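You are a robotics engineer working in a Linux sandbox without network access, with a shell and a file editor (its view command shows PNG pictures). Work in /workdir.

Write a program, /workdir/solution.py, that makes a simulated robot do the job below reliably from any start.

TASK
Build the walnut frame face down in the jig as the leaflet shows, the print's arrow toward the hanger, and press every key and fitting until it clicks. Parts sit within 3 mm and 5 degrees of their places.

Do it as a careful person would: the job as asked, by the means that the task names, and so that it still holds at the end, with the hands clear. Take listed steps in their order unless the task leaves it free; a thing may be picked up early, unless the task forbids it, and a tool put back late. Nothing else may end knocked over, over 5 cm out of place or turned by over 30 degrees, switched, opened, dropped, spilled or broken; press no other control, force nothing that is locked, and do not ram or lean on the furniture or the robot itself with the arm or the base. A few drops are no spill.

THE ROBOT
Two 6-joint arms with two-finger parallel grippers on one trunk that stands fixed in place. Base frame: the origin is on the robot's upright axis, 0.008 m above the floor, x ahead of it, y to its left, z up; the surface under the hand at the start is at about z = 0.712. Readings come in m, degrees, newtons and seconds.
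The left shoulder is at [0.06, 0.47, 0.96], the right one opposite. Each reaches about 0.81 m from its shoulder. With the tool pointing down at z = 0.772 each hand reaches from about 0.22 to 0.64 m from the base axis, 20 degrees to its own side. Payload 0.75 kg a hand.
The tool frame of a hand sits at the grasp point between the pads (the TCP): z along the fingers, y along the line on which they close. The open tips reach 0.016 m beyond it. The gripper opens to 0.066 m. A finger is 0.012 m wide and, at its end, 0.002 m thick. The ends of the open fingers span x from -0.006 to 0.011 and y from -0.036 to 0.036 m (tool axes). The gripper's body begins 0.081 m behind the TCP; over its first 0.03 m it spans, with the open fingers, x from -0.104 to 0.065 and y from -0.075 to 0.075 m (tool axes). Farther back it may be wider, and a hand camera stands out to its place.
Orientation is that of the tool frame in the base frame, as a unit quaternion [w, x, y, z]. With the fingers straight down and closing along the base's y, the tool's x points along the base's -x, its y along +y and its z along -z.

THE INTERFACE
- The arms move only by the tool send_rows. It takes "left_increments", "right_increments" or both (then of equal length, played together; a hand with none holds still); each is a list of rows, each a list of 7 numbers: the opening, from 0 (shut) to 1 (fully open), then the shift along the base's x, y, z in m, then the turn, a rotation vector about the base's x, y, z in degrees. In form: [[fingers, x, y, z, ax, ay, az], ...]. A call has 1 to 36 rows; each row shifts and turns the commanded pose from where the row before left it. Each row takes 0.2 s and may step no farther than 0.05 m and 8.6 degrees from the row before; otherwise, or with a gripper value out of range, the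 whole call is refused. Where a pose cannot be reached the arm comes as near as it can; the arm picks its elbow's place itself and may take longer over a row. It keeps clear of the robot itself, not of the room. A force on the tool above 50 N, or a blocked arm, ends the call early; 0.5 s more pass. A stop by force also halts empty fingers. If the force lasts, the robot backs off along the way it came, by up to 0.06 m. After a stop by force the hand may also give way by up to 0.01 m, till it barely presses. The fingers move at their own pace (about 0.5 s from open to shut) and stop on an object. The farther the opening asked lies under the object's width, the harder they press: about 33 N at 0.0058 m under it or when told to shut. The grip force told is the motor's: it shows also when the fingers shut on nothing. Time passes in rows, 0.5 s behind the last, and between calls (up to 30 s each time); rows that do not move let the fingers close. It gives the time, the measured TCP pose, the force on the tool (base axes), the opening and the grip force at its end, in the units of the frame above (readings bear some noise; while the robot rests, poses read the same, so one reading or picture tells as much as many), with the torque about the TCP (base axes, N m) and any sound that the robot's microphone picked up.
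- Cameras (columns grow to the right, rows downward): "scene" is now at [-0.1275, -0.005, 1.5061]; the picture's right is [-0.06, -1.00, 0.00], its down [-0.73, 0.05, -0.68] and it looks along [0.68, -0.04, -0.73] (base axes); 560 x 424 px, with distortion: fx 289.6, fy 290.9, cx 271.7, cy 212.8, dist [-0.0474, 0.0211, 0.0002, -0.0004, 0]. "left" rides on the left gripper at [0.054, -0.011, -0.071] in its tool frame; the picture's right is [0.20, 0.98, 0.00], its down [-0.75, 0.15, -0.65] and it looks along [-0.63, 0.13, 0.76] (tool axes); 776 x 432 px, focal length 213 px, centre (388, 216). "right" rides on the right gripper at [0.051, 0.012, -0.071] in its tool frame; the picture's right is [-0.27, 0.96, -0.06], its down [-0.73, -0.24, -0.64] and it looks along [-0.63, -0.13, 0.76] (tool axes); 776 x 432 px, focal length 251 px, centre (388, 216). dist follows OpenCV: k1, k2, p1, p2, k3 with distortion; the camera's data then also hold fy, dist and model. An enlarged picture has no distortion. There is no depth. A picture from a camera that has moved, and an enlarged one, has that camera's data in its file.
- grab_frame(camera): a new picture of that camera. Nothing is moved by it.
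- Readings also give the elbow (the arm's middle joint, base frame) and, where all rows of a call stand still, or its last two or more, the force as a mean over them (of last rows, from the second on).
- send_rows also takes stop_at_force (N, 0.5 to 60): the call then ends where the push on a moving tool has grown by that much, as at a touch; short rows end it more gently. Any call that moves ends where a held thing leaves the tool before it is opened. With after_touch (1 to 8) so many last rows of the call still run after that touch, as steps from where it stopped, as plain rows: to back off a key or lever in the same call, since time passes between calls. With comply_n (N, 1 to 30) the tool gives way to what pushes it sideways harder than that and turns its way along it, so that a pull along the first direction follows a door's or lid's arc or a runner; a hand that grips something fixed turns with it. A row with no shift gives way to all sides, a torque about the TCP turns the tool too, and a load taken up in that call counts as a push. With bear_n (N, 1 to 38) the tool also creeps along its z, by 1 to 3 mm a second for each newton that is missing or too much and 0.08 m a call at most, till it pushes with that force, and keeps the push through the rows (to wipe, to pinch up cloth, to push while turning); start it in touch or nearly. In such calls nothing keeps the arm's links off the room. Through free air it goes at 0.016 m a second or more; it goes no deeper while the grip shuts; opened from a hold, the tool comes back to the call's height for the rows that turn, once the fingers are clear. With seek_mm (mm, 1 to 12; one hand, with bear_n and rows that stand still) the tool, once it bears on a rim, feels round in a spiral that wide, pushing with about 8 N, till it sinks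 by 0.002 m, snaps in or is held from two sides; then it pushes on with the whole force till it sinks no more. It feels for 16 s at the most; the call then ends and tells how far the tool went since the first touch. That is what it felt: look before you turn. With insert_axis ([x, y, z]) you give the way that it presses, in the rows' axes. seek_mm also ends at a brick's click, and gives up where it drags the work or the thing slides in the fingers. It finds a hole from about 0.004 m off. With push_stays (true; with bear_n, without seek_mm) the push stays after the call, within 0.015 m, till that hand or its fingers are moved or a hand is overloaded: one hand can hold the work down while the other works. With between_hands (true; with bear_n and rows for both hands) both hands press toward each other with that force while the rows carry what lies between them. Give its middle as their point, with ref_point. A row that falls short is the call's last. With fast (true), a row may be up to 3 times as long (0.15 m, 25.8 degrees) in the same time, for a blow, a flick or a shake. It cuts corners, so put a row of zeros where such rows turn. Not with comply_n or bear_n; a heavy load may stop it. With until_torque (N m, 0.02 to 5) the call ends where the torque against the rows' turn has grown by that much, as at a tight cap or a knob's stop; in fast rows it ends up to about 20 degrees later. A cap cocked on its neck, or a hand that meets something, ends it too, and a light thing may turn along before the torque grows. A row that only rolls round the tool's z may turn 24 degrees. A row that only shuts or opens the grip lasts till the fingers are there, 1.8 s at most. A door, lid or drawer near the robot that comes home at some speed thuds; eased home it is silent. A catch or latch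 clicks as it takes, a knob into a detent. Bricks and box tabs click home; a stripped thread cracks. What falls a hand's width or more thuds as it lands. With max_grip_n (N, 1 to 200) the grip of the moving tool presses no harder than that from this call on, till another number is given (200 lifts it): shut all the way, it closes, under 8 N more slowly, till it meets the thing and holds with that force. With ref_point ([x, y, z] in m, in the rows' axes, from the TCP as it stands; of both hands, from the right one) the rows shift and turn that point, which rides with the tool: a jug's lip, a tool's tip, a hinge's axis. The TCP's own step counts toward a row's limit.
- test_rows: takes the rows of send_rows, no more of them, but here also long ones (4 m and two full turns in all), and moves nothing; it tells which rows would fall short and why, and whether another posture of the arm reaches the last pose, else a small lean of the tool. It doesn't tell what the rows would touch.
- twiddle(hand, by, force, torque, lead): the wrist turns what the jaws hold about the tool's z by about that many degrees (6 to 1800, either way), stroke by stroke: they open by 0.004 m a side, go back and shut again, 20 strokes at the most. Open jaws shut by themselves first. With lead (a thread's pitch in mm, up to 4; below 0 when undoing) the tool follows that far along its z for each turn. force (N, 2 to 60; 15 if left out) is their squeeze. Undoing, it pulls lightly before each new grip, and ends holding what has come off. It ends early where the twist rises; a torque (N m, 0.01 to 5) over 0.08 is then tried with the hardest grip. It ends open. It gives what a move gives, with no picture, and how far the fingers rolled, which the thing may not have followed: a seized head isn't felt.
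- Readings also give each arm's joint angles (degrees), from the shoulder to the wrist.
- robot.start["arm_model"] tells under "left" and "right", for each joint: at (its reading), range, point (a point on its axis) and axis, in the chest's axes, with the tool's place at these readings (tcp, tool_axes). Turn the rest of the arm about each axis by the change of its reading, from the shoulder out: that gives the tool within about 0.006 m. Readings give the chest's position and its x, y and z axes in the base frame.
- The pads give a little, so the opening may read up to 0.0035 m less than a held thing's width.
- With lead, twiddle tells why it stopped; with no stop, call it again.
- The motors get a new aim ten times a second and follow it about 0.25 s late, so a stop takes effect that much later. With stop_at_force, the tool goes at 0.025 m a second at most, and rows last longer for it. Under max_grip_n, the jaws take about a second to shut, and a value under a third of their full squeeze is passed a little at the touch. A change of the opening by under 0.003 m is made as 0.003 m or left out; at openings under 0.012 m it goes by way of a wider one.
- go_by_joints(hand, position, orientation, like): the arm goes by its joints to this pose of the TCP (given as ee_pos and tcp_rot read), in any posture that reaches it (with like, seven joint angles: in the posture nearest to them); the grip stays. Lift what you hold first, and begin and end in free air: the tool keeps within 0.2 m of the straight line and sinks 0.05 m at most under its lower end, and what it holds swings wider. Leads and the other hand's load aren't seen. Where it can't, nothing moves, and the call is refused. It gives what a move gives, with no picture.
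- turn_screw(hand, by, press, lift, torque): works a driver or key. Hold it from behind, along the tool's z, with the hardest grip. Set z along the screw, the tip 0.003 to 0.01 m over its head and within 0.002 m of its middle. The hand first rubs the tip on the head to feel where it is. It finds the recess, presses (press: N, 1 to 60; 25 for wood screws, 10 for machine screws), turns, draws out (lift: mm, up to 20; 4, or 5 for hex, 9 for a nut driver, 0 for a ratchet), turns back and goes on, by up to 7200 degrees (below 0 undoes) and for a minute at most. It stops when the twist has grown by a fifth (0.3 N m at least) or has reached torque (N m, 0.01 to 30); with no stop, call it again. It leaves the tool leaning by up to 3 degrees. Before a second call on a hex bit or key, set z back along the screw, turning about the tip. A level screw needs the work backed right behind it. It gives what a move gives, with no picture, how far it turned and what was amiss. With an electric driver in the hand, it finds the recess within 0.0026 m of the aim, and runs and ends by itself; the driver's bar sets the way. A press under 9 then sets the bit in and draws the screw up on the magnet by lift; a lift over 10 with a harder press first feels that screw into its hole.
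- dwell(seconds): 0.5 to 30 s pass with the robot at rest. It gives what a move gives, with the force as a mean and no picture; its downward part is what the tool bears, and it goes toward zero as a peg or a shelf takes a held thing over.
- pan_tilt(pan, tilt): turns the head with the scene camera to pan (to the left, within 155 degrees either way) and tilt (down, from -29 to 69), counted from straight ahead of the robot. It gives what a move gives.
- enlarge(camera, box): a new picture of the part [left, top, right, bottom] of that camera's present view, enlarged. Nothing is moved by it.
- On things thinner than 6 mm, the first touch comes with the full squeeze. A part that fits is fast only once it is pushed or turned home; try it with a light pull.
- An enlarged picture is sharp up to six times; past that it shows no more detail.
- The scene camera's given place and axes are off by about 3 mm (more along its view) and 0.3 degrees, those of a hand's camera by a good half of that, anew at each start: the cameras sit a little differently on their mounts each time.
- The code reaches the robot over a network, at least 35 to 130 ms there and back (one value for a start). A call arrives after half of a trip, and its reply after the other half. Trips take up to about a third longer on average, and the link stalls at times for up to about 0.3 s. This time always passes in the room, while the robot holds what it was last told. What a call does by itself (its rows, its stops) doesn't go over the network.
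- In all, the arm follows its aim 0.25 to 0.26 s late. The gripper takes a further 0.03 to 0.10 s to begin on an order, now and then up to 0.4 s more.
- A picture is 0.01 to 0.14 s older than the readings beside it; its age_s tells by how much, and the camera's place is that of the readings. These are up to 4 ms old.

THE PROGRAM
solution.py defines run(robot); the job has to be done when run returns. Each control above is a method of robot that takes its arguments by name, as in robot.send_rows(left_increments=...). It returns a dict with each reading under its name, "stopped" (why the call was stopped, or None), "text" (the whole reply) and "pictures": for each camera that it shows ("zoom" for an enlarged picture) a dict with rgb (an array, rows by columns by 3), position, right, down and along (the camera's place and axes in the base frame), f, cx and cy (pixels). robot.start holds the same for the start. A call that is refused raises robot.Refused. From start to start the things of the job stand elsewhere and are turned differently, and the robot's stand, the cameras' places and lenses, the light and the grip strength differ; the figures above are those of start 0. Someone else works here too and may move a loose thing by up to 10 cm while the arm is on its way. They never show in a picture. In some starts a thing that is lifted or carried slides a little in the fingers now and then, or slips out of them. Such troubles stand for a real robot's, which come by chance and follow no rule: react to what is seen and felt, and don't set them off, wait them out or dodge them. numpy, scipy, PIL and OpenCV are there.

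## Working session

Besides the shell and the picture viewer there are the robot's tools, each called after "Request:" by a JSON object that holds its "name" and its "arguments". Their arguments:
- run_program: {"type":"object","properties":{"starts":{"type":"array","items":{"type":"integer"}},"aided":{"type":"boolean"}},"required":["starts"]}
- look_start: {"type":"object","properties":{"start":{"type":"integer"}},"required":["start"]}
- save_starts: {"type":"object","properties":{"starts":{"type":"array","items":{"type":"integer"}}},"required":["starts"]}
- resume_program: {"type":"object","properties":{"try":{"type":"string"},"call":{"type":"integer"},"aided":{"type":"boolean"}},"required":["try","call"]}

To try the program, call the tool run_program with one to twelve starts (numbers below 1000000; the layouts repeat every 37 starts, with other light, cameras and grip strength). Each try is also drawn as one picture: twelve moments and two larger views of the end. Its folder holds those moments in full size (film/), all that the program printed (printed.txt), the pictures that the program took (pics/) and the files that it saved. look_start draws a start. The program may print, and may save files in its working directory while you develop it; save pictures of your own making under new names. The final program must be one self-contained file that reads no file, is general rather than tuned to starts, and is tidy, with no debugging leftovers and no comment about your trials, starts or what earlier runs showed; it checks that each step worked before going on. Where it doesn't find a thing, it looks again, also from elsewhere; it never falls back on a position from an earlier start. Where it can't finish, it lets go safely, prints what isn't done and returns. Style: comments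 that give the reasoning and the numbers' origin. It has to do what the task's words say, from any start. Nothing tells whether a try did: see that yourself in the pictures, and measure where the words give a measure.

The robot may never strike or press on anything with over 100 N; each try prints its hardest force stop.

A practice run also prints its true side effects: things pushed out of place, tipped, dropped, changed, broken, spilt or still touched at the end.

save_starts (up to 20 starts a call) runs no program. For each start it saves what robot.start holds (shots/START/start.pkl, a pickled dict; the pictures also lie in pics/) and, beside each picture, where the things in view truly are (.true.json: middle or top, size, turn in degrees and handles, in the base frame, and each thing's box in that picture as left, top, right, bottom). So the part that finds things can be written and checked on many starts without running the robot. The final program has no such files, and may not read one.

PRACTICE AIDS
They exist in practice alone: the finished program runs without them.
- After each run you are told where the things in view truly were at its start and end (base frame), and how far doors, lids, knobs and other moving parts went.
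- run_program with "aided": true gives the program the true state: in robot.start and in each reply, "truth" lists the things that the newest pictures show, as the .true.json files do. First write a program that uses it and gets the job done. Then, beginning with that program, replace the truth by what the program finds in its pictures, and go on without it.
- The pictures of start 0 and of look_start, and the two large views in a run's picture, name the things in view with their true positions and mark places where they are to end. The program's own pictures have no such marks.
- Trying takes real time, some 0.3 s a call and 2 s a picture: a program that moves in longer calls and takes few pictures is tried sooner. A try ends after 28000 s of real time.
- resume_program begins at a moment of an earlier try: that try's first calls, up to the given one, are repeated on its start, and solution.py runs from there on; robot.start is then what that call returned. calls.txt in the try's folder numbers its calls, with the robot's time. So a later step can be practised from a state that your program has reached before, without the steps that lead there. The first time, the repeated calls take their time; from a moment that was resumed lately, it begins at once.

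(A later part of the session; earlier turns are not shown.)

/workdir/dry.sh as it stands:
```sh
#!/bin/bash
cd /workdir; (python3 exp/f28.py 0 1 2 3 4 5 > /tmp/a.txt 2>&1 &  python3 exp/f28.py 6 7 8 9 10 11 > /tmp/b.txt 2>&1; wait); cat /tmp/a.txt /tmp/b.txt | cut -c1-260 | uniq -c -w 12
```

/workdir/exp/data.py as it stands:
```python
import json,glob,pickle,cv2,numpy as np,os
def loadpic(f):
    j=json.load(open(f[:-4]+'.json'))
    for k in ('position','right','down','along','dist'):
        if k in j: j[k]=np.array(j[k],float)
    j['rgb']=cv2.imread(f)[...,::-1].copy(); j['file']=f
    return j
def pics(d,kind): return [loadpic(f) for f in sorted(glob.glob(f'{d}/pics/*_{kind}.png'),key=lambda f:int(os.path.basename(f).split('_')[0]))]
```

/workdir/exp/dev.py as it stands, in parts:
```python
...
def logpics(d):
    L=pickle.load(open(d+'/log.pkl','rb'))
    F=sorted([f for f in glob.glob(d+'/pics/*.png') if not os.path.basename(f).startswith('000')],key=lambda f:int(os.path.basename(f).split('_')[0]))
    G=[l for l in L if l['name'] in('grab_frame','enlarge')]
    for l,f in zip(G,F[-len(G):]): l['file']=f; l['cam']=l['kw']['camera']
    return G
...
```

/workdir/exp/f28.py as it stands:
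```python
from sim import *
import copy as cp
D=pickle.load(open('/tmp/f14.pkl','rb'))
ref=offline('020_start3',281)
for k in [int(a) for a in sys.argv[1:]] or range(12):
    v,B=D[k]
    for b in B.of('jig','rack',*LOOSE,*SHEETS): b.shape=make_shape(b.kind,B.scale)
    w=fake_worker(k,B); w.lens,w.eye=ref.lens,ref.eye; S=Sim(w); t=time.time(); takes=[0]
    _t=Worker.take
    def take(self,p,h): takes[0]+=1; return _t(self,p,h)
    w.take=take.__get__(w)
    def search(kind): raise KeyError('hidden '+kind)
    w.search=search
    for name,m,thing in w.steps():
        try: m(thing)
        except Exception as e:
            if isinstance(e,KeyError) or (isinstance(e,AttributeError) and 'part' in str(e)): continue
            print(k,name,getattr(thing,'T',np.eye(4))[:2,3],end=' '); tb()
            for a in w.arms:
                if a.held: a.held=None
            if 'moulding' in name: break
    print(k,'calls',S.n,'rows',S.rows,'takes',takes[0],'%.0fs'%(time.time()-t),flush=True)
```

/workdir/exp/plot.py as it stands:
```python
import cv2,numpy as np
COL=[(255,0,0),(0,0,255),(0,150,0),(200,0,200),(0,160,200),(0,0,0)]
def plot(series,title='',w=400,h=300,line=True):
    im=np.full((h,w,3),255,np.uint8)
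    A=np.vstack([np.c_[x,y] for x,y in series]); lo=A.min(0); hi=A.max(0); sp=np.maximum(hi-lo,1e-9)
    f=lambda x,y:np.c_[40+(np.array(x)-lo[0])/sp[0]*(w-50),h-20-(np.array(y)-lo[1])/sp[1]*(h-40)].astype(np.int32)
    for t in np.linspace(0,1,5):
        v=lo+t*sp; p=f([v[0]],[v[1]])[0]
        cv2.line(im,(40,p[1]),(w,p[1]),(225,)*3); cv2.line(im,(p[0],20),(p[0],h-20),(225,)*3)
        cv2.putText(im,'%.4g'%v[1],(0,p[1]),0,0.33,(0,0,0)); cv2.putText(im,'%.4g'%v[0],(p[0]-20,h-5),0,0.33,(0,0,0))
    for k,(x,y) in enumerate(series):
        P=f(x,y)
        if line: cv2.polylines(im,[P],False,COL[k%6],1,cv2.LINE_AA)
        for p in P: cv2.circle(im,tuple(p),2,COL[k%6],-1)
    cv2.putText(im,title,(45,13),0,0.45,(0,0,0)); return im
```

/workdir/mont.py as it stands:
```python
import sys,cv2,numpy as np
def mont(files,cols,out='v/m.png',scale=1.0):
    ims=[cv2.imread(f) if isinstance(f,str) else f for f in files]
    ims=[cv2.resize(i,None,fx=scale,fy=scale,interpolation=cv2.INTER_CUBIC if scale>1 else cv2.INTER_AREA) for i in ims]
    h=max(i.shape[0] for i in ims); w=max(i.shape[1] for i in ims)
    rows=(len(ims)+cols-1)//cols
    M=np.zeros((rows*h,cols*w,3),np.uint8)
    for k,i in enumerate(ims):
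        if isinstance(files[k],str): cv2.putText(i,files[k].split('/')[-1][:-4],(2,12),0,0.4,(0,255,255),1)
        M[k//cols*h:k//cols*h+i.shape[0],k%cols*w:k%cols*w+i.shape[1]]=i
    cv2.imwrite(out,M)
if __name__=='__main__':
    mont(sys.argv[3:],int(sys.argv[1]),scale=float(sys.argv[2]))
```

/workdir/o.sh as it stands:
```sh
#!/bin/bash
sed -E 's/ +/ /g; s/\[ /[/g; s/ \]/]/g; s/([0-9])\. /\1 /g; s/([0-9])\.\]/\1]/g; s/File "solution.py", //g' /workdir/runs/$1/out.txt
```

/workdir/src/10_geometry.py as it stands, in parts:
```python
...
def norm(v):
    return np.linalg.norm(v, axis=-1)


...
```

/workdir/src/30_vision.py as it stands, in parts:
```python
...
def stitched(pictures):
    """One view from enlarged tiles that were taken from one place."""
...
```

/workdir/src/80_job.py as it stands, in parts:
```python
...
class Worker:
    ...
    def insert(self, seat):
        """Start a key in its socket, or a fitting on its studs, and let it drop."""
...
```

```bash
cd /workdir; for k in 0 1 2 4 5 7; do echo == $k; ./o.sh 026_start$k | grep -E "TROUBLE|>> [^N]|thud|LOST|NOT THERE|found|LAID|true |Error|parts" | cut -c1-200; done
```

```text
== 0
[50 104s] parts ['long', 'long', 'short', 'short', 'hanger', 'key', 'key', 'key', 'key', 'button', 'button', 'button', 'buffer', 'buffer'] 1.0530300718009984
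[73 146s] LAID [-3.57 0.23 0 0 0 -0.17]
[73 146s] TROUBLE a moulding lies 4 mm and 0 degrees off its place
[102 198s] TROUBLE a moulding did not go down between the stops
[128 242s] TROUBLE a moulding did not go down between the stops
[150 277s] LAID [-3.98 0.37 0 0 0 0.2]
[150 277s] TROUBLE a moulding lies 4 mm and 0 degrees off its place
== 1
[50 112s] parts ['long', 'long', 'short', 'short', 'hanger', 'key', 'key', 'key', 'button', 'button', 'button', 'button', 'buffer', 'buffer'] 0.9752402918234537
[65 142s] LAID [-2.02 -0.7 0 0 0 -1.22]
[81 174s] LAID [1.46 0.86 0 0 0 0.33]
[110 241s] TROUBLE a moulding did not go down between the stops
[146 321s] LAID [0.05 -0.03 0 0 0 0.02]
[162 351s] TROUBLE the fingers did not get around the short
[183 375s] LAID [0.29 -0.51 0 0 0 -0.55]
[282 508s] TROUBLE a key was not found
[312 555s] TROUBLE a key was not found
[342 602s] TROUBLE a key was not found
[372 650s] TROUBLE a key was not found
[372 650s] line 1874, in attempt line 1607, in insert line 1847, in choose line 1487, in search <run_path>.Trouble: a key was not found
== 2
[50 111s] parts ['long', 'long', 'short', 'short', 'hanger', 'key', 'key', 'key', 'key', 'button', 'button', 'button', 'button', 'buffer', 'buffer'] 0.948586790050144
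[64 133s] LAID [-4.12 -1.49 0 0 0 -0.17]
[64 133s] TROUBLE a moulding lies 4 mm and 0 degrees off its place
[84 163s] TROUBLE a moulding did not go down between the stops
[86 167s] line 2032, in go line 2028, in whole line 1879, in attempt line 1898, in free_hands IndexError: tuple index out of range
== 4
[50 99s] parts ['long', 'long', 'short', 'short', 'hanger', 'key', 'key', 'key', 'key', 'button', 'button', 'button', 'button', 'buffer', 'buffer'] 0.9851002059710896
[75 149s] LAID [-5.04 0.22 0 0 0 0.13]
[75 149s] TROUBLE a moulding lies 5 mm and 0 degrees off its place
[107 213s] TROUBLE a moulding did not go down between the stops
[129 245s] LAID [0.18 0.05 0 0 0 0.07]
[143 263s] LAID [0.69 0.06 0 0 0 -0.19]
[171 310s] LAID [-0.64 -0.25 0 0 0 -0.12]
[189 334s] LAID [0.1 -1.17 0 0 0 -0.02]
[520 909s] >> stopped in row 2 (left hand): the force on the tool passed its limit at 50 N (the readings are from after the stop); the commanded pose is now the measured one None
[520 909s] TROUBLE the left arm was stopped: stopped in row 2 (left hand): the force on the tool passed its limit at 50 N (the readings are from after the stop); the commanded pose is now the measured
[536 936s] >> stopped in row 2 (left hand): the force on the tool passed its limit at 52 N (the readings are from after the stop); the commanded pose is now the measured one None
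[536 936s] TROUBLE the left arm was stopped: stopped in row 2 (left hand): the force on the tool passed its limit at 52 N (the readings are from after the stop); the commanded pose is now the measured
[551 962s] >> stopped in row 2 (left hand): the force on the tool passed its limit at 51 N (the readings are from after the stop); the commanded pose is now the measured one None
[551 962s] TROUBLE the left arm was stopped: stopped in row 2 (left hand): the force on the tool passed its limit at 51 N (the readings are from after the stop); the commanded pose is now the measured
[571 995s] TROUBLE the button did not click
== 5
[50 108s] parts ['long', 'long', 'short', 'short', 'hanger', 'key', 'key', 'key', 'key', 'button', 'button', 'button', 'buffer', 'buffer'] 0.936888400472468
[66 130s] LAID [-1.11 -0.43 0 0 0 -0.25]
[82 158s] LAID [0.36 0 0 0 0 0.12]
[108 213s] LAID [-0.09 0.2 0 0 0 0.15]
[126 240s] LAID [-0.19 -0.36 0 0 0 -0.24]
[446 811s] TROUBLE the button did not click
[465 835s] TROUBLE the button did not click
[484 859s] TROUBLE the button did not click
[504 886s] TROUBLE the button did not click
== 7
[50 109s] parts ['long', 'long', 'short', 'short', 'hanger', 'key', 'key', 'key', 'key', 'button', 'button', 'button', 'button', 'buffer', 'buffer'] 1.0040888525189398
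[74 149s] LAID [0.5 0.54 0 0 0 -0.05]
[90 182s] LAID [0.11 -0.32 0 0 0 0.51]
[118 232s] LAID [0.1 -0.4 0 0 0 0.19]
[134 258s] LAID [0.61 -1.5 0 0 0 0.06]
[456 834s] TROUBLE the button did not go into its seat
[498 923s] TROUBLE the button did not go into its seat
[676 1146s] TROUBLE the buffer did not click
[697 1175s] TROUBLE the buffer did not click
[716 1203s] TROUBLE the buffer did not click
[736 1230s] TROUBLE the buffer did not click
```

```bash
cd /workdir; ./o.sh 026_start0 | sed -n 3,45p | cut -c1-190; echo; ./o.sh 026_start2 | sed -n 3,32p | cut -c1-190
```

```text
[50 104s] STEP 0 laying the far moulding
[50 105s] take long left (0, 0, 0, 6.5) [462 416 737]
[52 109s] look l [-0.1 -0 0.4 0 -0.1 -0] jig 0.00/0 | long 0.97/149 [0.4 0.1 0]
[54 110s] lower 1 [-0.7 1.1 0.8 -0.1 -0.4 -0.3] [-4.6 0.5 2.4]
[55 112s] width 31.2 of 31.6 32.9
[58 121s] take long left (0, -27, 25, 6.5) [342 273 737]
[60 124s] look l [-2.2 1.1 0.2 -0.1 -0.1 -0] jig 0.91/161 | long 0.96/168 [-2.1 1 -0]
[62 125s] lower 1 [-0.1 1 0.7 0.2 0.1 0] [-3.1 2.3 2.6]
[63 127s] width 31.2 of 31.6 33.1
[66 138s] look l [0.1 0.3 0.4 -0.1 -0.1 -0] jig 0.99/72 | long* 0.91/128 [0.1 -0.1 -0.4 -0.1 -0 -0.5]
[67 139s] lower 1 [0.5 -2.1 2.1 -0.1 0.2 -0.2] [-5.6 3.3 0.1]
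[69 142s] look l [-0.1 -0.2 0.1 0.1 0 -0.1] jig 0.97/95 | long* 0.88/139 [-0 0 -0 -0.1 -0.3 0]
[69 142s] ends [1.48 1.34] [3.35 -0.05 -0.59 -0 -0.28 -0.09] [-8.3 6.1 5.4]
[70 143s] final [-0.48 -0.53 -0.57 0.05 -0.19 -0.08] [-9 5.2 4.4]
[73 146s] look l [0.1 -0.1 -0.1 0.1 0 0.1] jig 0.97/156 | long 0.79/188 [-2.8 -0.3 -0.3]
[73 146s] LAID [-3.57 0.23 0 0 0 -0.17]
[73 146s] TROUBLE a moulding lies 4 mm and 0 degrees off its place
[77 151s] take long left (180, 0, 0, 17) [467 160 737]
[80 158s] look l [-0.4 0.4 -0.1 0 -0 -0.1] jig 0.88/233 | long 0.95/151 [-0.3 0.5 -0.1]
[82 159s] lower 1 [-0.2 -0.2 -0.5 0.1 0.2 -0.1] [-3.7 2.3 0.8]
[83 160s] width 24.5 of 25.3 33.3
[86 168s] take long left (0, -27, 25, 6.5) [341 273 737]
[88 172s] look l [-0 -0 0.2 0.1 -0.1 -0] jig 0.00/0 | long 0.98/168 [0 0.1 0]
[90 174s] lower 1 [-1.3 0.6 1.3 -0.1 -0.2 -0.1] [-2.7 0 2.1]
[91 175s] width 31.2 of 31.6 32.5
[93 182s] look l [0 0 0.4 0 0 0.1] jig 1.00/77 | long* 0.92/138 [1.1 0.2 -0.4 -0.2 1.3 0.2]
[94 184s] lower 1 [-0.9 3.7 -10.8 0.6 0.3 0.2] [-11.7 8.2 11.9]
[96 187s] look l [-0.3 0 -0.1 0.1 0 -0] jig 0.99/91 | long* 0.87/97 [0.3 -0.1 -0.3 -0.7 1.8 -0.4]
[96 187s] ends [21.26 35.49] [-1.24 10.77 -29.56 3.27 0.84 0.82] [-17.4 11.5 24]
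[98 191s] look l [0.1 0 0 -0 -0 0] jig 1.00/77 | long* 0.94/140 [1.2 0.3 -1.6 -0.4 1.9 -0.2]
[98 191s] ends [20.24 35.65] [5.79 3.16 -28.2 3.42 -2.93 1.68] [-2.6 1.4 11.9]
[100 194s] look l [-0.1 -0 0.1 -0 -0 0.1] jig 0.98/81 | long* 0.92/139 [-0.3 0 -0.1 0.1 -0.3 -0.1]
[100 194s] ends [20.05 36.24] [4.35 4.07 -28.76 3.57 -2.52 1.79] [-1.2 -1.6 9.6]
[102 198s] look l [-0 -0.1 -0 -0 0.1 0] jig 1.00/84 | long* 0.92/140 [-0.1 -0 -0 0.1 -0.3 -0]
[102 198s] ends [20.13 36.29] [4.02 4.01 -28.91 3.56 -2.52 1.8] [-2.1 0 13.3]
[102 198s] TROUBLE a moulding did not go down between the stops
[110 209s] take long right (180, -34, -25, 6.5) [456 6 755]
[113 218s] look r [0.2 -0.2 0.1 0.1 -0.1 0] jig 0.94/210 | long 0.93/168 [0.2 -0.2 0]
[116 220s] lower 2 [0.9 0.1 0 0.2 0.3 -0.2] [-5.4 -4.2 2.8]
[117 221s] width 31.2 of 31.6 32.7
[119 226s] look r [0.5 0 -0.1 -0 0.1 -0] jig 0.95/73 | long* 0.88/137 [1.2 -0 -0.4 -0.2 1.7 0.5]
[120 228s] lower 1 [-1.9 -4.3 -12.5 -1.2 0.2 0.1] [-9.2 -6.3 12.6]
[122 231s] look r [-0.4 -0.5 -0.3 -0.1 0.1 -0.3] jig 0.97/86 | long* 0.81/93 [0.9 -0 0.1 0.9 1.8 -0.4]

[50 111s] STEP 0 laying the far moulding
[50 111s] take long left (180, 0, 25, 6.5) [322 419 735]
[52 115s] look l [-0.1 0.8 -0.2 0.2 -0.2 0] jig 0.83/24 | long 0.99/165 [0.1 1 0.1]
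[54 117s] lower 1 [0.6 0.4 0.3 0.2 -0.4 0.1] [0.6 -0.6 2.9]
[55 118s] width 27.9 of 28.5 33.5
[57 125s] look l [-0.6 0.9 0.3 0 -0.1 0.1] jig 0.98/83 | long* 0.90/156 [0 0.1 -0 0.4 -0 -0.1]
[58 126s] lower 1 [0.2 -0.9 0.8 0 0.1 -0.3] [-6.5 5.2 0.2]
[60 128s] look l [-0.5 0.4 0.3 0.1 -0.1 0] jig 0.96/90 | long* 0.93/157 [-0.1 -0.1 -0.1 0.2 -0.1 0.1]
[60 128s] ends [1.66 0.87] [3.8 0.5 -0.75 -0.2 -0.06 -0.06] [-8 5.8 4.4]
[61 129s] final [0.09 0.12 -0.77 -0.37 -0.23 0.08] [-10.5 8.5 4.6]
[64 133s] look l [0.5 -1 -0.4 -0.1 0.2 0.1] jig 0.97/146 | long 0.85/176 [-3.8 -1.3 -0.1]
[64 133s] LAID [-4.12 -1.49 0 0 0 -0.17]
[64 133s] TROUBLE a moulding lies 4 mm and 0 degrees off its place
[68 136s] take long left (0, -19, 0, 6.5) [448 292 735]
[70 139s] look l [0.6 0.6 -0.4 0.1 -0 -0] jig 0.91/67 | long 0.98/219 [0.4 0.6 -0]
[72 141s] lower 1 [0.3 0.5 0.6 0.1 -0.1 0] [-4 1.1 2]
[73 142s] width 28.1 of 28.5 33.0
[75 148s] look l [0.1 0.5 -0.8 0.2 0.2 -0] jig 0.96/115 | long* 0.92/157 [0.2 0.1 -0.3 0.1 0.2 0.1]
[76 151s] lower 1 [-4.7 3.4 -14.9 1 1 -0.2] [-9 7.2 16]
[78 154s] look l [-0.6 0.2 -0.1 -0 0 0.2] jig 0.93/123 | long* 0.90/127 [-0.1 -0 -2.1 -1.1 -6 -0.2]
[78 154s] ends [37.46 23.63] [-4.82 7.15 -30.34 -3.71 0.11 -0.47] [-13.8 10.2 27.6]
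[80 157s] look l [0.4 -0.3 0.3 0 -0 -0.2] jig 0.98/122 | long* 0.91/151 [-0.1 0.1 0.4 -0.3 0.7 0]
[80 157s] ends [37.24 23.06] [0.21 3.18 -30.63 -3.49 -2.4 -0.37] [0.6 0.2 14.7]
[82 160s] look l [0.3 -0.2 0.1 0 0 0] jig 0.96/120 | long* 0.89/149 [-0.3 0.1 0.2 -0.2 0.2 -0.1]
[82 160s] ends [36.77 22.54] [1.79 1.52 -30.38 -3.38 -3.45 -0.38] [-5.4 2.8 13]
[84 163s] look l [0.1 -0 -0 -0 0.1 0] jig 0.95/124 | long* 0.89/151 [-0.1 0.1 0.1 -0 -0.1 -0]
[84 163s] ends [35.92 22.65] [1.28 1.14 -30.07 -3.09 -3.63 -0.64] [-1.2 1.3 12.5]
[84 163s] TROUBLE a moulding did not go down between the stops
[86 167s] line 2032, in go line 2028, in whole line 1879, in attempt line 1898, in free_hands IndexError: tuple index out of range
```

```bash
cd /workdir && cat > exp/tr.py <<'EOF'
"""tr.py RUN a b name : truth of the thing nearest the active hand, with readings"""
import pickle,sys,numpy as np
np.set_printoptions(precision=1,suppress=True,linewidth=200)
L=pickle.load(open('/workdir/runs/%s/log.pkl'%sys.argv[1],'rb')); side='left'
for l in L:
    for s in('left','right'):
        if s+'_increments' in l['kw']: side=s
    if int(sys.argv[2])<=l['n']<=int(sys.argv[3]) and l['name']=='send_rows':
        r=l['r']; p=np.array(r[side+'_ee_pos']); T=[t for t in r.get('truth',[]) if sys.argv[4] in t['name']]
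        t=min(T,key=lambda t:np.linalg.norm(np.array(t['centre'])-p)) if T else None
        print(l['n'],side[0],len(l['kw'][side+'_increments']),p*1e3,'w%.1f'%(r[side+'_grip_width']*1e3),'F',np.array(r[side+'_force']),t and (np.array(t['centre'])*1e3,t['yaw'],t.get('tilt')))
EOF
python3 exp/tr.py 026_start0 67 73 'long m' | sed 's/array//'; python3 exp/tr.py 026_start2 58 64 'long m'| sed 's/array//'; python3 exp/tr.py 026_start4 70 75 'long m'| sed 's/array//';  python3 exp/tr.py 026_start1 60 65 'long m'| sed 's/array//'
```

```text
67 l 2 [558.4  34.9 770.8] w31.2 F [-5.6  3.3  0.1] (([552., -15., 765.]), 92.0, 17)
68 l 3 [560.1  33.2 756.9] w31.2 F [-8.3  6.1  5.4] (([553., -16., 751.]), 92.0, 16)
70 l 2 [563.8  33.7 756.9] w31.2 F [-9.   5.2  4.4] (([557., -16., 751.]), 92.0, 16)
71 l 3 [564.1  34.  756.5] w42.0 F [-6.2  2.4  4.1] (([558., -16., 747.]), 92.0, 0)
72 l 6 [563.1  35.2 802.2] w42.0 F [ 0.7  0.7 -3.1] (([558., -16., 747.]), 92.0, 0)
58 l 2 [526.9 124.2 783.1] w27.9 F [-6.5  5.2  0.2] (([528., 101., 778.]), 97.0, 9)
59 l 3 [527.7 122.9 769. ] w27.9 F [-8.   5.8  4.4] (([529.,  99., 764.]), 97.0, 9)
61 l 2 [531.5 123.2 769.1] w27.9 F [-10.5   8.5   4.6] (([532., 100., 764.]), 97.0, 8)
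62 l 3 [531.8 123.3 769.1] w38.9 F [ 2.7 -2.2  0. ] (([530., 100., 762.]), 97.0, 0)
63 l 6 [530.2 123.9 816. ] w38.9 F [-0.3  0.4 -3.5] (([530., 100., 762.]), 97.0, 0)
70 r 3 [566.  -67.6 762.9] w29.0 F [-8.4 -6.7  5.2] (([567., -59., 759.]), 91.0, 17)
72 r 2 [570.4 -67.2 763. ] w29.0 F [-10.2  -6.    3.4] (([572., -59., 759.]), 91.0, 17)
73 r 3 [570.6 -67.8 762.7] w39.8 F [-1.7 -1.2  2. ] (([571., -59., 756.]), 91.0, 0)
74 r 6 [569.1 -69.7 807.6] w39.8 F [-1.9 -1.5 -2.6] (([571., -59., 756.]), 91.0, 0)
60 l 3 [565.5  24.6 758.2] w28.8 F [-9.1  5.6  5.4] (([569., -31., 760.]), 94.0, 15)
62 l 2 [568.8  24.2 758.3] w28.8 F [-6.8  3.8  3.4] (([572., -31., 760.]), 94.0, 16)
63 l 3 [571.9  25.3 759.8] w39.2 F [-6.   2.5  4.9] (([576., -31., 756.]), 93.0, 0)
64 l 6 [569.3  28.4 800.8] w39.6 F [ 3.4 -2.9 -3.1] (([576., -31., 756.]), 93.0, 0)
```

```bash
cd /workdir && ./o.sh 026_start1 | grep -B7 -A3 "did not get around" | cut -c1-170; python3 - <<'EOF'
import pickle
L=pickle.load(open('/workdir/runs/026_start1/log.pkl','rb')); S=set()
for l in L:
    for t in l['r'].get('truth',[]):
        if 'key' in t['name'] and t['centre'][2]<.73: S.add(tuple(t['centre']))
print(S)
EOF
python3 mont.py 3 0.66 $(ls runs/026_start1/s02[5-8]*.jpg | tail -6)
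```

```text
[146 322s] take short right (180, 40, 25, 6.5) [409 -254 736]
[148 327s] look r [-0.6 0.2 -0.1 -0.1 -0.3 -0] jig 0.97/73 | short 0.95/152 [-0.3 0.1 -0]
[150 329s] lower 1 [0.7 0.3 -0 0 -0 0.2] [-2.8 -3 3.5]
[151 330s] width 28.8 of 29.3 24.1
[154 339s] take short left (0, -19, 0, 6.5) [382 156 736]
[158 349s] look l [0.1 -0.2 -0 0.2 -0.3 0.1] jig 0.89/136 | short 0.97/183 [0.5 0.1 0.1]
[162 351s] lower 3 [-1 2.7 -0.9 -0.3 0.4 0.2] [0.2 0.1 1.6]
[162 351s] TROUBLE the fingers did not get around the short
[166 354s] take short left (0, -19, 0, 6.5) [381 156 736]
[168 356s] look l [0.1 -0.1 0.1 0.2 -0.3 0.1] jig 0.89/133 | short 0.98/183 [0.5 0.2 0.1]
[170 358s] lower 1 [-0.4 -0.3 1.3 0 0.2 -0.1] [-2 4.8 2.7]
{(0.339, -0.373, 0.729), (0.356, -0.094, 0.729), (0.33, 0.087, 0.729), (0.325, -0.132, 0.729), (0.331, 0.088, 0.729), (0.339, -0.372, 0.729)}
```

View /workdir/v/m.png

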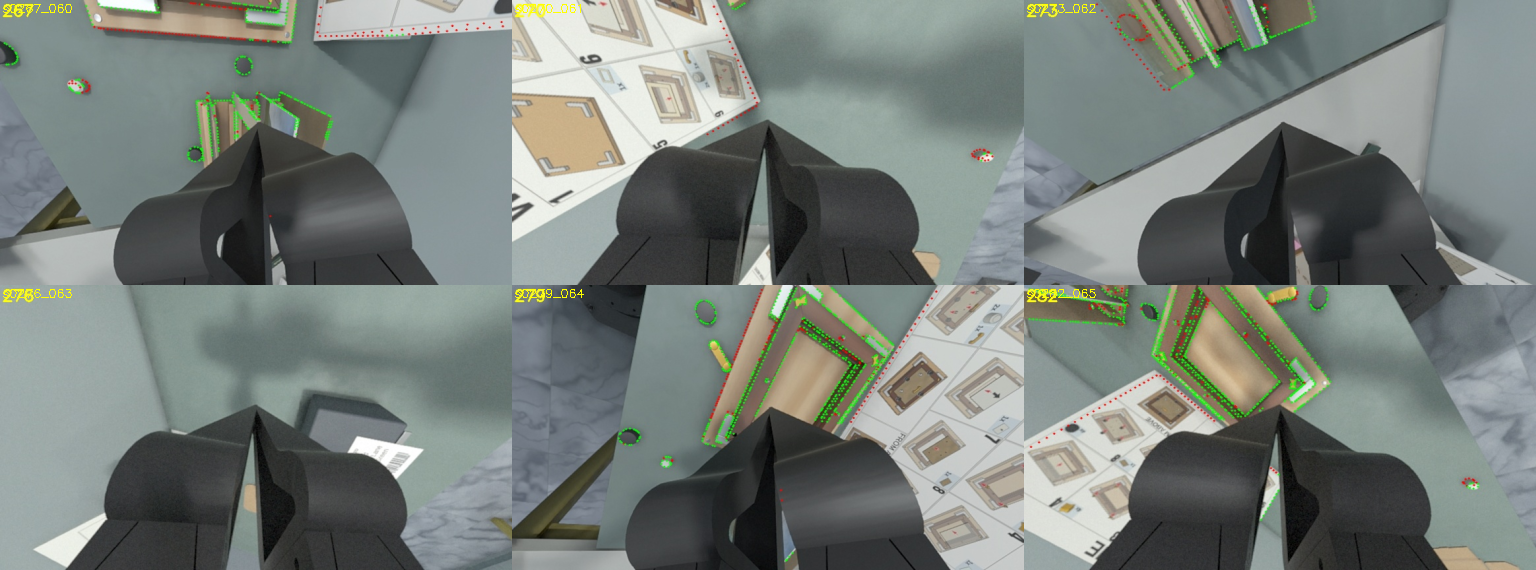

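```bash
cd /workdir && python3 - <<'EOF'
import sys; sys.path.insert(0,'exp')
from dev import *
G={l['n']:l for l in logpics('runs/026_start1')}
ims=[cv2.imread(G[n]['file']) for n in (267,273)]
sc=[l['file'] for n,l in G.items() if l['cam']=='scene' and 250<n<266]
v=stitched([loadpic(f) for f in sc[-8:]]); im=v.rgb[...,::-1].astype(np.uint8); im=cv2.resize(im,(1552,int(im.shape[0]*1552/im.shape[1])),interpolation=cv2.INTER_AREA)
out=np.vstack([np.hstack(ims),im]); cv2.imwrite('v/m.png',(255*(out/255.)**.7).astype(np.uint8))
EOF
```

```text
(no output)
```

View /workdir/v/m.png

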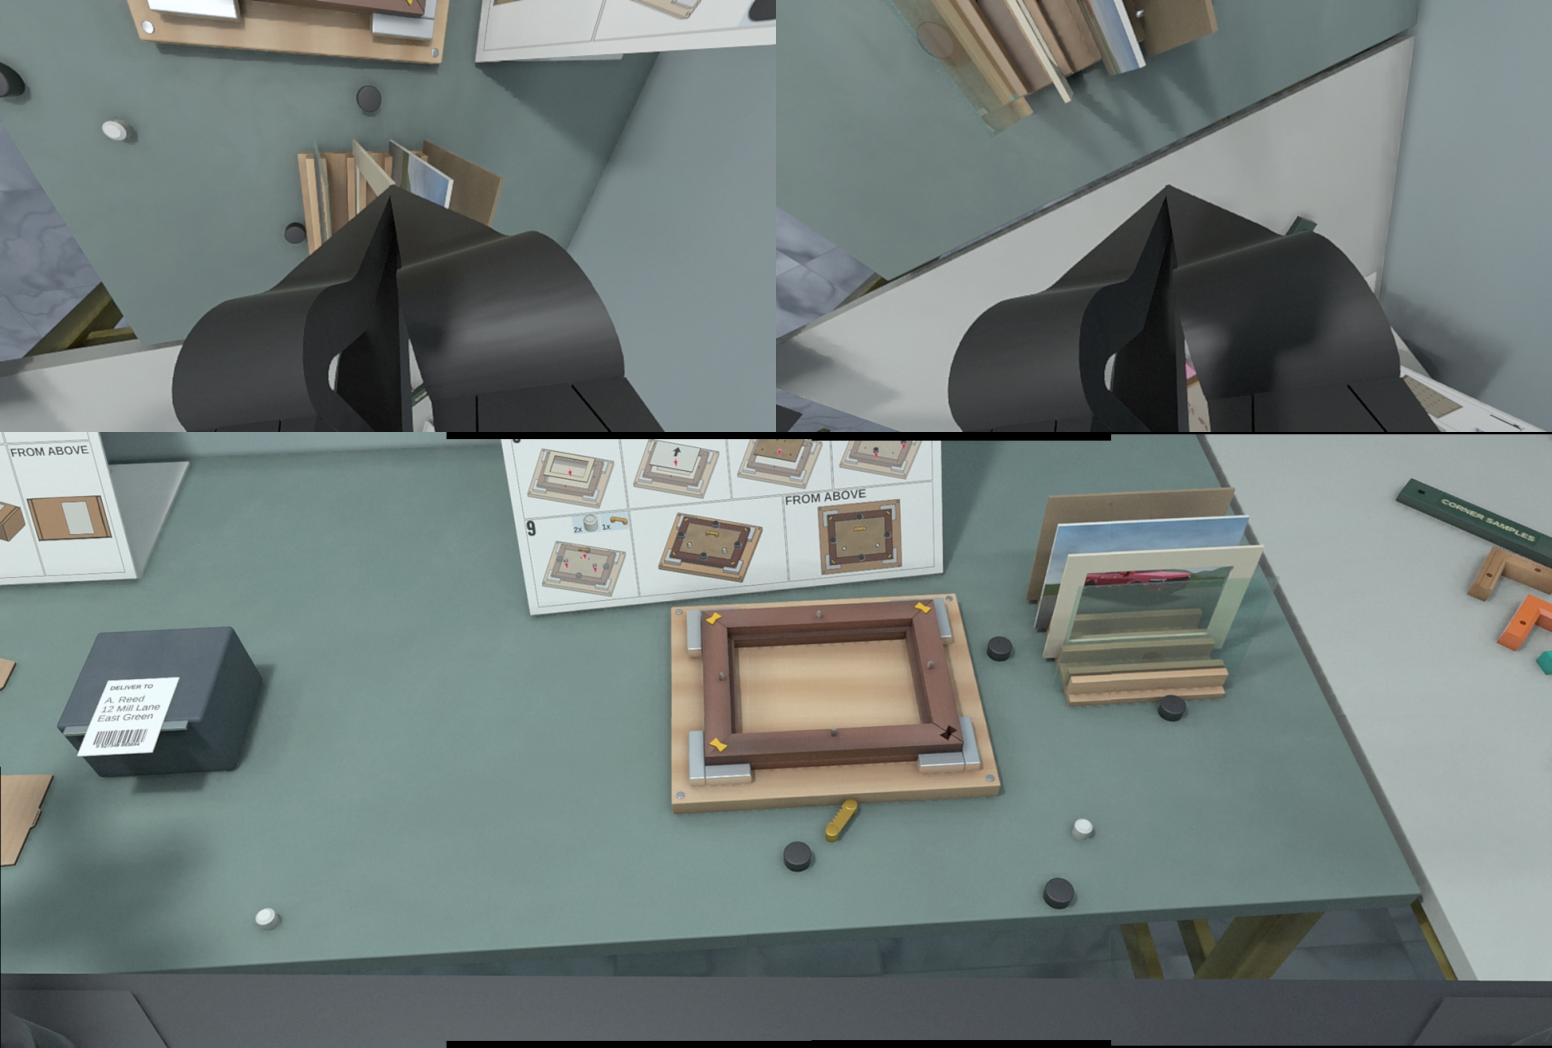

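```bash
cd /workdir
for k in 4 5 7; do echo == $k; ./o.sh 026_start$k | awk '/STEP 12/,/STEP 20/' | grep -E "STEP.*laying|watch|edge|down|pushed|feel" | sed -E 's/np.float64\((....)[0-9]*\)/\1/; s/ [0-9]+s\]/]/' | cut -c1-110; done
```

```text
== 4
[326] STEP 12 laying the pane
[335] watch (np.float64(1.0), 110) [-1.19 0.36 0.6 -0.06 -0.05 0.11]
[338] edge [0.13 -0.13 1.29 -0.02 0.01 -0.07] [-1.8 -3.1 2.7]
[339] watch (np.float64(1.0), 117) [-0.15 -0.88 2.14 0.94 -0.29 0.05]
[341] down [-0.46 1.49 -0.22 0.15 0.12 -0.2] [-2.6 -4.6 4.3]
[347] pushed [0.01 1.35 0.09 0.1 -0.08 -0.04] [-3.7 -6 2.4]
[352] feel 42 -62 [0.58 0.82 -0.67 0.57 0.08 -0.27] [-11 -8.3 8.5]
[356] feel -42 62 [0.41 0.41 -1.49 -0.57 -0.45 -0.11] [-1.3 2 9.4]
[356] STEP 14 laying the mount
[365] watch (0.76, 223) [-0.75 0.15 -1 0.24 -0.11 0.14]
[369] edge [-1.7 -0.34 0.06 -0.07 0.07 0.27] [-2.5 -5.3 3.6]
[370] watch (0.83, 235) [-0.31 -0.49 1.85 0.94 0.12 0.05]
[372] down [-1.1 0.08 -0.31 0.21 0.08 -0.08] [-3.1 -4.9 2.6]
[378] pushed [3.58 -2 0.8 0.23 -0.3 -0.33] [-8.6 -6.4 3.9]
[383] feel 42 -62 [-0.68 -0.33 -0.55 0.15 -0.13 0.03] [0.7 -0.2 6.1]
[387] feel -42 62 [0.84 0.45 -0.61 -0.19 -0.23 -0.08] [-1.3 0.7 16.4]
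[387] STEP 16 laying the print
[397] watch (0.99, 238) [1.75 -0.95 1.19 1.04 -0.06 -0.35]
[407] watch (0.95, 144) [1.34 -0.95 2.06 0.66 -0.34 -0.52]
[411] edge [-0.14 -0.1 2.36 0.05 -0.42 -0.09] [1.9 -5.7 -2.6]
[412] watch (0.79, 148) [-0.78 1.46 0.4 -1.6 0.1 0.44]
[414] down [-1.34 0.17 -2.1 -0.08 0.22 0.27] [-4.1 6.1 6.2]
[420] pushed [0.51 -0.02 0.64 0.11 -0.02 0.02] [-4.3 5.5 4.2]
[427] feel 42 -62 [0.31 -0.25 -0.54 0.34 -0.22 0.22] [-4.7 -4.5 7.3]
[431] feel -42 62 [0.83 -2.08 -1.09 -0.55 -0.54 0.1] [-6.3 8.2 8.7]
[431] STEP 18 laying the backing
[440] watch (0.86, 293) [-1.76 0.42 1.9 -0.72 -0.04 -0.77]
[450] watch (0.97, 170) [2.19 0.06 2.02 -0.28 0.06 -0.16]
[453] edge [-0.7 1.1 -1.38 0.25 -0.15 -0.11] [0.8 -4.5 -2.4]
[454] watch (0.88, 170) [0.25 -0.21 -0.19 0.08 -0.05 0.02]
[456] down [-0.37 1.18 -1.17 0.3 0.3 0.25] [-2.4 5.4 3.9]
[462] pushed [-0.09 0.61 -1.17 0.3 0.03 0.02] [-3.7 6.2 2.2]
[469] feel 42 -62 [0.56 -0.42 -0.21 0.29 -0.14 0.22] [1.9 1.3 13.7]
[473] feel -42 62 [-0.6 -0.34 -0.91 -0.57 -0.16 0.19] [0.8 -0.7 12.3]
== 5
[259] STEP 12 laying the pane
[268] watch (0.99, 113) [0.9 0.05 1.32 0.13 -0.33 -0.12]
[270] edge [0.02 -0.03 0.85 -0.04 0.24 -0.08] [-3 -7.2 2.7]
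[271] watch (0.98, 116) [0.57 -0.2 1.06 0.51 -0.05 -0.09]
[273] down [0.11 -0.55 -0.45 -0.16 0.19 0.17] [-3.7 -9.5 3.1]
[279] pushed [4.1 -2.51 -0.85 -0.07 -0.43 0.1] [-4.4 -7.1 2.8]
[285] feel 42 -62 [1.85 0.71 -1.64 -0.11 -0.15 0.11] [-12.8 11.8 9.8]
[288] feel -42 62 [-0.45 0.38 -1.38 0.01 -0.08 -0.08] [-1.5 1.7 8.7]
[288] STEP 14 laying the mount
[297] watch (0.85, 234) [0.84 -0.01 -0.39 0.21 -0.02 -0.19]
[300] edge [1.2 -0.2 0.86 0.02 -0.27 0.04] [-2.5 -7.1 3]
[301] watch (0.86, 244) [-0.03 -1.15 1.29 1.19 -0.01 0.05]
[303] down [0.22 1.02 -0.25 0.37 0.12 -0.14] [-4.3 -7.5 3.7]
[310] pushed [3.38 -0.78 0.82 0.06 -0.13 -0.11] [-4.9 -8 2.8]
[316] feel 42 -62 [0.99 -3.62 1.59 -0.71 -0.63 -0.15] [-11.7 12.3 10.9]
[319] feel -42 62 [1.37 0.52 -1.1 -0.16 -0.1 0.21] [-4.5 2.6 10.4]
[319] STEP 16 laying the print
[328] watch (0.99, 236) [0.86 -0.19 -0.38 0.51 0.17 -0.25]
[338] watch (0.85, 137) [0.07 -0.74 -1.32 0.77 0.1 -0.19]
[341] edge [1.19 -0.55 3.57 -0.21 -0.3 -0.03] [1.5 -3.5 -3.7]
[342] watch (0.81, 149) [-0.37 2.44 2.23 -3.35 -0.12 0.45]
[344] down [0.22 -1.69 -0.21 -1.02 0.26 0.41] [-6.8 7.6 12.1]
[351] pushed [2.44 2.28 0.79 -0.21 -0.18 0.5] [-4.2 4.1 3.9]
[356] feel 42 -62 [-1.23 0.11 -1.15 0.04 0.02 0.04] [-8.7 8 5.5]
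[359] feel -42 62 [-0.82 0.4 -1.31 -0.13 0.24 0.13] [-1.7 -1.1 7.3]
[359] STEP 18 laying the backing
[368] watch (0.87, 296) [0.6 -0.58 -0.42 0.43 -0.09 -0.15]
[379] watch (0.96, 163) [-0.04 0.11 -1.82 -0.33 -0.07 -0.12]
[382] edge [-0.79 -0.25 -0.5 0.02 0.12 -0.22] [1.3 -3.6 -2.7]
[383] watch (0.96, 163) [-0.06 0.57 0.73 -0.7 -0.11 0.06]
[385] down [0.02 -0.44 -0.36 -0.57 0.09 0.4] [-4.1 4.9 8]
[392] pushed [1.24 1.24 -0.8 0.11 0.15 0.26] [-4 3.4 3.1]
[397] feel 42 -62 [-2.93 -0.81 -1.09 0.13 0.29 0.06] [-7.2 7.7 4.8]
[400] feel -42 62 [-1.93 -0.37 -4.76 0.14 0.42 -0.06] [-1.3 2.2 10.5]
[403] feel -10 0 [1.53 -2.61 -0.92 -0.56 -0.25 0.16] [-8.6 9.5 8.6]
[407] feel 42 -62 [-2.26 -0.28 -0.94 0.18 0.09 -0.24] [-9.3 10.4 6.5]
[410] feel -42 62 [1.59 -0.1 -1.12 0.1 -0.15 0.13] [-3.7 0.3 9.3]
== 7
[276] STEP 12 laying the pane
[285] watch (np.float64(1.0), 109) [-1.17 0.38 0.63 -0.12 -0.06 -0.01]
[288] edge [0.3 -1.27 1.79 -0.15 0.16 0.02] [-2.2 -2.6 1.7]
[289] watch (np.float64(1.0), 110) [0.28 -1.15 2.27 1.26 -0.19 -0.04]
[291] down [0.64 0.25 0.41 0.5 0.25 0.09] [-4.4 -5.6 7.3]
[297] pushed [3.23 -1.78 0.91 -0.07 -0.18 0.01] [-6.5 -5 3.1]
[302] feel 42 -62 [0.54 -0.06 -0.78 0.08 -0.16 0.24] [-8.3 -6.4 5]
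[306] feel -42 62 [0.2 0.06 -1.1 -1.04 -0.39 0.21] [-9 12.1 7.6]
[306] STEP 14 laying the mount
[316] watch (0.83, 234) [-0.7 0.24 -1.29 0.18 0.04 -0.06]
[319] edge [0.2 0.43 1 0.12 -0.04 0.01] [-0.1 -2.7 2.7]
[320] watch (0.81, 242) [-0.12 -1.05 2.5 1.24 -0.18 0.18]
[322] down [0.22 2.13 0.47 0.35 0.24 0.01] [-5.2 -5.2 8.5]
[328] pushed [3.52 -0.97 1.38 0.09 -0.49 -0.04] [-8.1 -10.5 5.3]
[333] feel 42 -62 [0.86 -0.17 -0.15 0.21 -0.49 0.07] [-8.3 -5.6 4.7]
[337] feel -42 62 [-1.15 0.76 -0.89 -0.53 -0.28 -0.04] [1.1 -1.9 10.6]
[337] STEP 16 laying the print
[346] watch (0.98, 239) [1.18 -0.86 0.89 0.82 -0 -0.57]
[356] watch (0.87, 143) [4.28 0.41 -2.15 -0.6 0.15 0.1]
[358] edge [2.33 -1 2.16 -0.15 -0.16 0.39] [2.6 -7.7 -3.9]
[359] watch (0.74, 141) [0.08 1.37 0.11 -1.67 -0.16 0.57]
[361] down [1 -1.32 0.24 -0.19 -0.01 -0.1] [-3.8 5.8 3.9]
[368] pushed [3.35 0.33 -0.57 -0.15 -0 0.27] [-2.9 4.5 2.1]
[375] feel 42 -62 [-0.05 -0.13 -0.68 0.32 -0.22 0.3] [-4.7 -2.8 7.7]
[379] feel -42 62 [0.65 -0.8 -0.47 -0.79 -0.14 -0.05] [-0.1 -0.4 15.1]
[379] STEP 18 laying the backing
[388] watch (0.89, 296) [-1.27 0.07 0.32 -0.33 -0.22 -0.26]
[398] watch (0.94, 167) [1.76 -0.05 -0.09 -0.01 -0.15 -0.14]
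[402] edge [0.8 1.24 1.22 0 -0.03 0.42] [1.4 -5.9 -1.6]
[403] watch (0.85, 172) [-0.03 0.89 0.42 -0.97 0.1 0.25]
[405] down [1.1 0.66 -0.47 0.05 0.24 -0.09] [-3.1 6.2 4.3]
[412] pushed [0.93 0.56 -0.38 -0.09 0.04 -0.19] [-4 6 3.4]
[419] feel 42 -62 [0.6 -0.22 -0.99 0.5 -0.17 -0.05] [-10.4 -7.6 9]
[423] feel -42 62 [1.29 0.58 -0.53 -0.6 -0.02 0.13] [0.8 0.4 12.5]
```

```bash
cd /workdir && python3 exp/tr.py 026_start4 451 473 backing | sed 's/array//'; echo; python3 exp/tr.py 026_start5 380 410 backing| sed 's/array//'; echo; python3 exp/tr.py 026_start7 399 419 backing| sed 's/array//'; f() { ls runs/026_start$1/s0*.jpg | awk -F/ -v a=$2 -v b=$3 '{n=substr($3,2,4)+0; if(n>=a&&n<=b)print}'; }; python3 mont.py 3 0.66 $(f 4 456 463) $(f 5 385 393) $(f 7 405 413)
```

```text
451 l 2 [431.1 -41.  835.2] w1.8 F [-2.3  5.6  1.5] (([498., -60., 803.]), -89.0, 30)
452 l 2 [431.2 -41.4 835.5] w1.8 F [-2.3  5.2  0.5] (([498., -61., 803.]), -89.0, 30)
453 l 9 [432.8 -42.3 829.2] w1.8 F [ 0.8 -4.5 -2.4] (([500., -62., 797.]), -89.0, 30)
455 l 3 [433.2 -42.8 829.7] w26.9 F [ 2.2 -5.4 -2.7] (([498., -62., 791.]), -89.0, 26)
456 l 10 [429.9 -43.8 788.1] w26.6 F [-2.4  5.4  3.9] (([497., -62., 770.]), -89.0, 5)
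458 l 10 [391.  -42.9 779.5] w26.9 F [ 3.2 -7.  -3.4] (([500., -62., 766.]), -89.0, 2)
459 l 3 [390.5 -42.8 779.9] w0.0 F [ 4.8 -6.4 -3.2] (([500., -62., 766.]), -89.0, 2)
460 l 3 [397.2 -43.6 779.9] w0.0 F [-2.9  5.4  2.7] (([500., -62., 766.]), -89.0, 2)
462 l 7 [428.8 -43.4 777.9] w0.0 F [-3.7  6.2  2.2] (([505., -60., 765.]), -89.0, 0)
464 l 8 [411.  -43.3 792.9] w0.0 F [ 3.7 -6.1 -4.2] (([502., -60., 765.]), -89.0, 0)
465 l 36 [ 247.9  585.  1034.6] w0.0 F [ 0.2 -0.1  2.9] (([502., -60., 765.]), -89.0, 0)
466 l 2 [ 248.6  585.6 1024.7] w0.0 F [0.4 0.5 2.8] (([502., -60., 765.]), -89.0, 0)
467 r 29 [ 549.9 -118.1  802.9] w0.0 F [2.4 1.2 1.2] (([502., -60., 765.]), -89.0, 0)
468 r 6 [ 549.1 -117.6  779.8] w0.0 F [ 1.9  1.3 13.7] (([504., -59., 765.]), -88.0, 0)
470 r 29 [ 244.7 -577.9 1021.5] w0.0 F [0.6 0.4 3.1] (([503., -60., 765.]), -89.0, 0)
471 l 33 [462.8  -5.9 802.2] w0.0 F [ 1.4 -2.3  2.7] (([503., -60., 765.]), -89.0, 0)
472 l 6 [462.3  -6.1 780. ] w0.0 F [ 0.8 -0.7 12.3] (([504., -62., 765.]), -89.0, 0)

380 l 2 [426.1  63.  835. ] w1.6 F [-2.6  2.2  0.9] (([486.,  60., 799.]), -89.0, 30)
381 l 2 [426.7  64.1 832.3] w1.6 F [-1.   3.2  0.9] (([487.,  62., 797.]), -89.0, 30)
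382 l 9 [428.   63.6 825.7] w1.6 F [ 1.3 -3.6 -2.7] (([489.,  61., 791.]), -89.0, 29)
384 l 3 [427.6  63.7 824.5] w26.7 F [ 1.6 -4.6 -2.6] (([486.,  61., 785.]), -89.0, 23)
385 l 10 [423.7  67.2 787.7] w26.0 F [-4.1  4.9  8. ] (([479.,  62., 768.]), -89.0, 6)
387 l 10 [385.8  65.9 782.6] w26.7 F [ 2.7 -6.6 -3.5] (([468.,  61., 769.]), -89.0, 6)
388 l 3 [385.3  66.3 782.7] w0.0 F [ 3.1 -5.2 -3.3] (([468.,  61., 769.]), -89.0, 6)
389 l 3 [389.7  67.6 778. ] w0.0 F [-3.   5.5  2.3] (([468.,  61., 769.]), -89.0, 6)
390 l 2 [391.5  65.7 780. ] w0.0 F [-2.2  2.4  1.4] (([468.,  61., 769.]), -89.0, 6)
392 l 7 [421.5  65.6 778. ] w0.0 F [-4.   3.4  3.1] (([491.,  60., 762.]), -89.0, 0)
394 l 8 [406.2  66.7 797.6] w0.0 F [ 2.9 -5.2 -3.4] (([491.,  61., 762.]), -89.0, 0)
395 l 14 [523.3   1.8 795.2] w0.0 F [-6.9  6.7  2.2] (([491.,  61., 762.]), -89.0, 0)
396 l 5 [528.5  -1.2 778.4] w0.0 F [-7.2  7.7  4.8] (([491.,  60., 762.]), -89.0, 0)
398 l 11 [456.9 110.4 807.1] w0.0 F [ 1.7 -1.6  2.6] (([491.,  60., 762.]), -89.0, 0)
399 l 7 [454.7 112.5 781.2] w0.0 F [-1.3  2.2 10.5] (([491.,  60., 762.]), -89.0, 0)
401 l 9 [483.7  59.3 797.9] w0.0 F [-3.3  3.7  1.7] (([491.,  60., 762.]), -89.0, 0)
402 l 5 [483.   57.2 777.4] w0.0 F [-8.6  9.5  8.6] (([491.,  60., 762.]), -89.0, 0)
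404 l 12 [483.3  56.9 777.2] w0.0 F [-2.8  3.9 11.5] (([491.,  60., 762.]), -89.0, 0)
405 l 10 [526.7   0.3 800.5] w0.0 F [-0.7  3.1  1. ] (([491.,  60., 762.]), -89.0, 0)
406 l 6 [527.9  -1.3 778.4] w0.0 F [-9.3 10.4  6.5] (([491.,  60., 762.]), -89.0, 0)
408 l 11 [454.4 109.7 805.2] w0.0 F [ 1.4 -1.1  1.5] (([491.,  60., 762.]), -89.0, 0)
409 l 7 [451.  112.1 777.2] w0.0 F [-3.7  0.3  9.3] (([491.,  60., 762.]), -89.0, 0)

399 l 2 [415.  -35.8 832.5] w2.2 F [-1.7  4.8  1.7] (([473., -62., 799.]), -88.0, 30)
400 l 2 [415.3 -36.4 833.1] w2.2 F [-1.8  5.4  0.5] (([473., -62., 800.]), -87.0, 31)
401 l 2 [415.6 -37.4 834.3] w2.2 F [-1.8  3.4  1.1] (([474., -63., 801.]), -88.0, 30)
402 l 9 [415.  -37.7 823.7] w2.2 F [ 1.4 -5.9 -1.6] (([473., -64., 792.]), -88.0, 29)
404 l 3 [414.9 -37.5 823.3] w27.1 F [ 2.9 -5.6 -3.5] (([471., -64., 786.]), -88.0, 24)
405 l 10 [409.7 -39.2 783.6] w26.9 F [-3.1  6.2  4.3] (([467., -64., 767.]), -88.0, 6)
407 l 10 [372.9 -42.3 778.8] w27.1 F [ 2.9 -5.  -3. ] (([467., -65., 766.]), -88.0, 5)
408 l 3 [372.8 -42.  778.6] w0.0 F [ 2.4 -4.1 -3.2] (([467., -65., 766.]), -88.0, 5)
409 l 3 [377.1 -40.7 774.1] w0.0 F [-2.8  4.8  2.8] (([467., -65., 766.]), -88.0, 5)
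410 l 2 [378.6 -40.1 775.4] w0.0 F [-2.4  4.7  1.8] (([467., -65., 766.]), -88.0, 5)
412 l 7 [409.  -39.2 773.3] w0.0 F [-4.   6.   3.4] (([479., -63., 761.]), -88.0, 0)
414 l 8 [391.1 -38.2 787.4] w0.0 F [ 2.2 -5.1 -3.4] (([477., -63., 761.]), -88.0, 0)
415 l 36 [ 248.7  580.1 1020.1] w0.0 F [ 0.9 -0.6  2.2] (([477., -63., 761.]), -88.0, 0)
416 l 1 [ 248.6  580.1 1019.7] w0.0 F [-0.1  0.2  2.2] (([477., -63., 761.]), -88.0, 0)
417 r 28 [ 525.3 -124.9  794.6] w0.0 F [-7.  -6.7  0.8] (([477., -63., 761.]), -88.0, 0)
418 r 5 [ 527.4 -122.6  774.2] w0.0 F [-10.4  -7.6   9. ] (([478., -62., 761.]), -87.0, 0)
```

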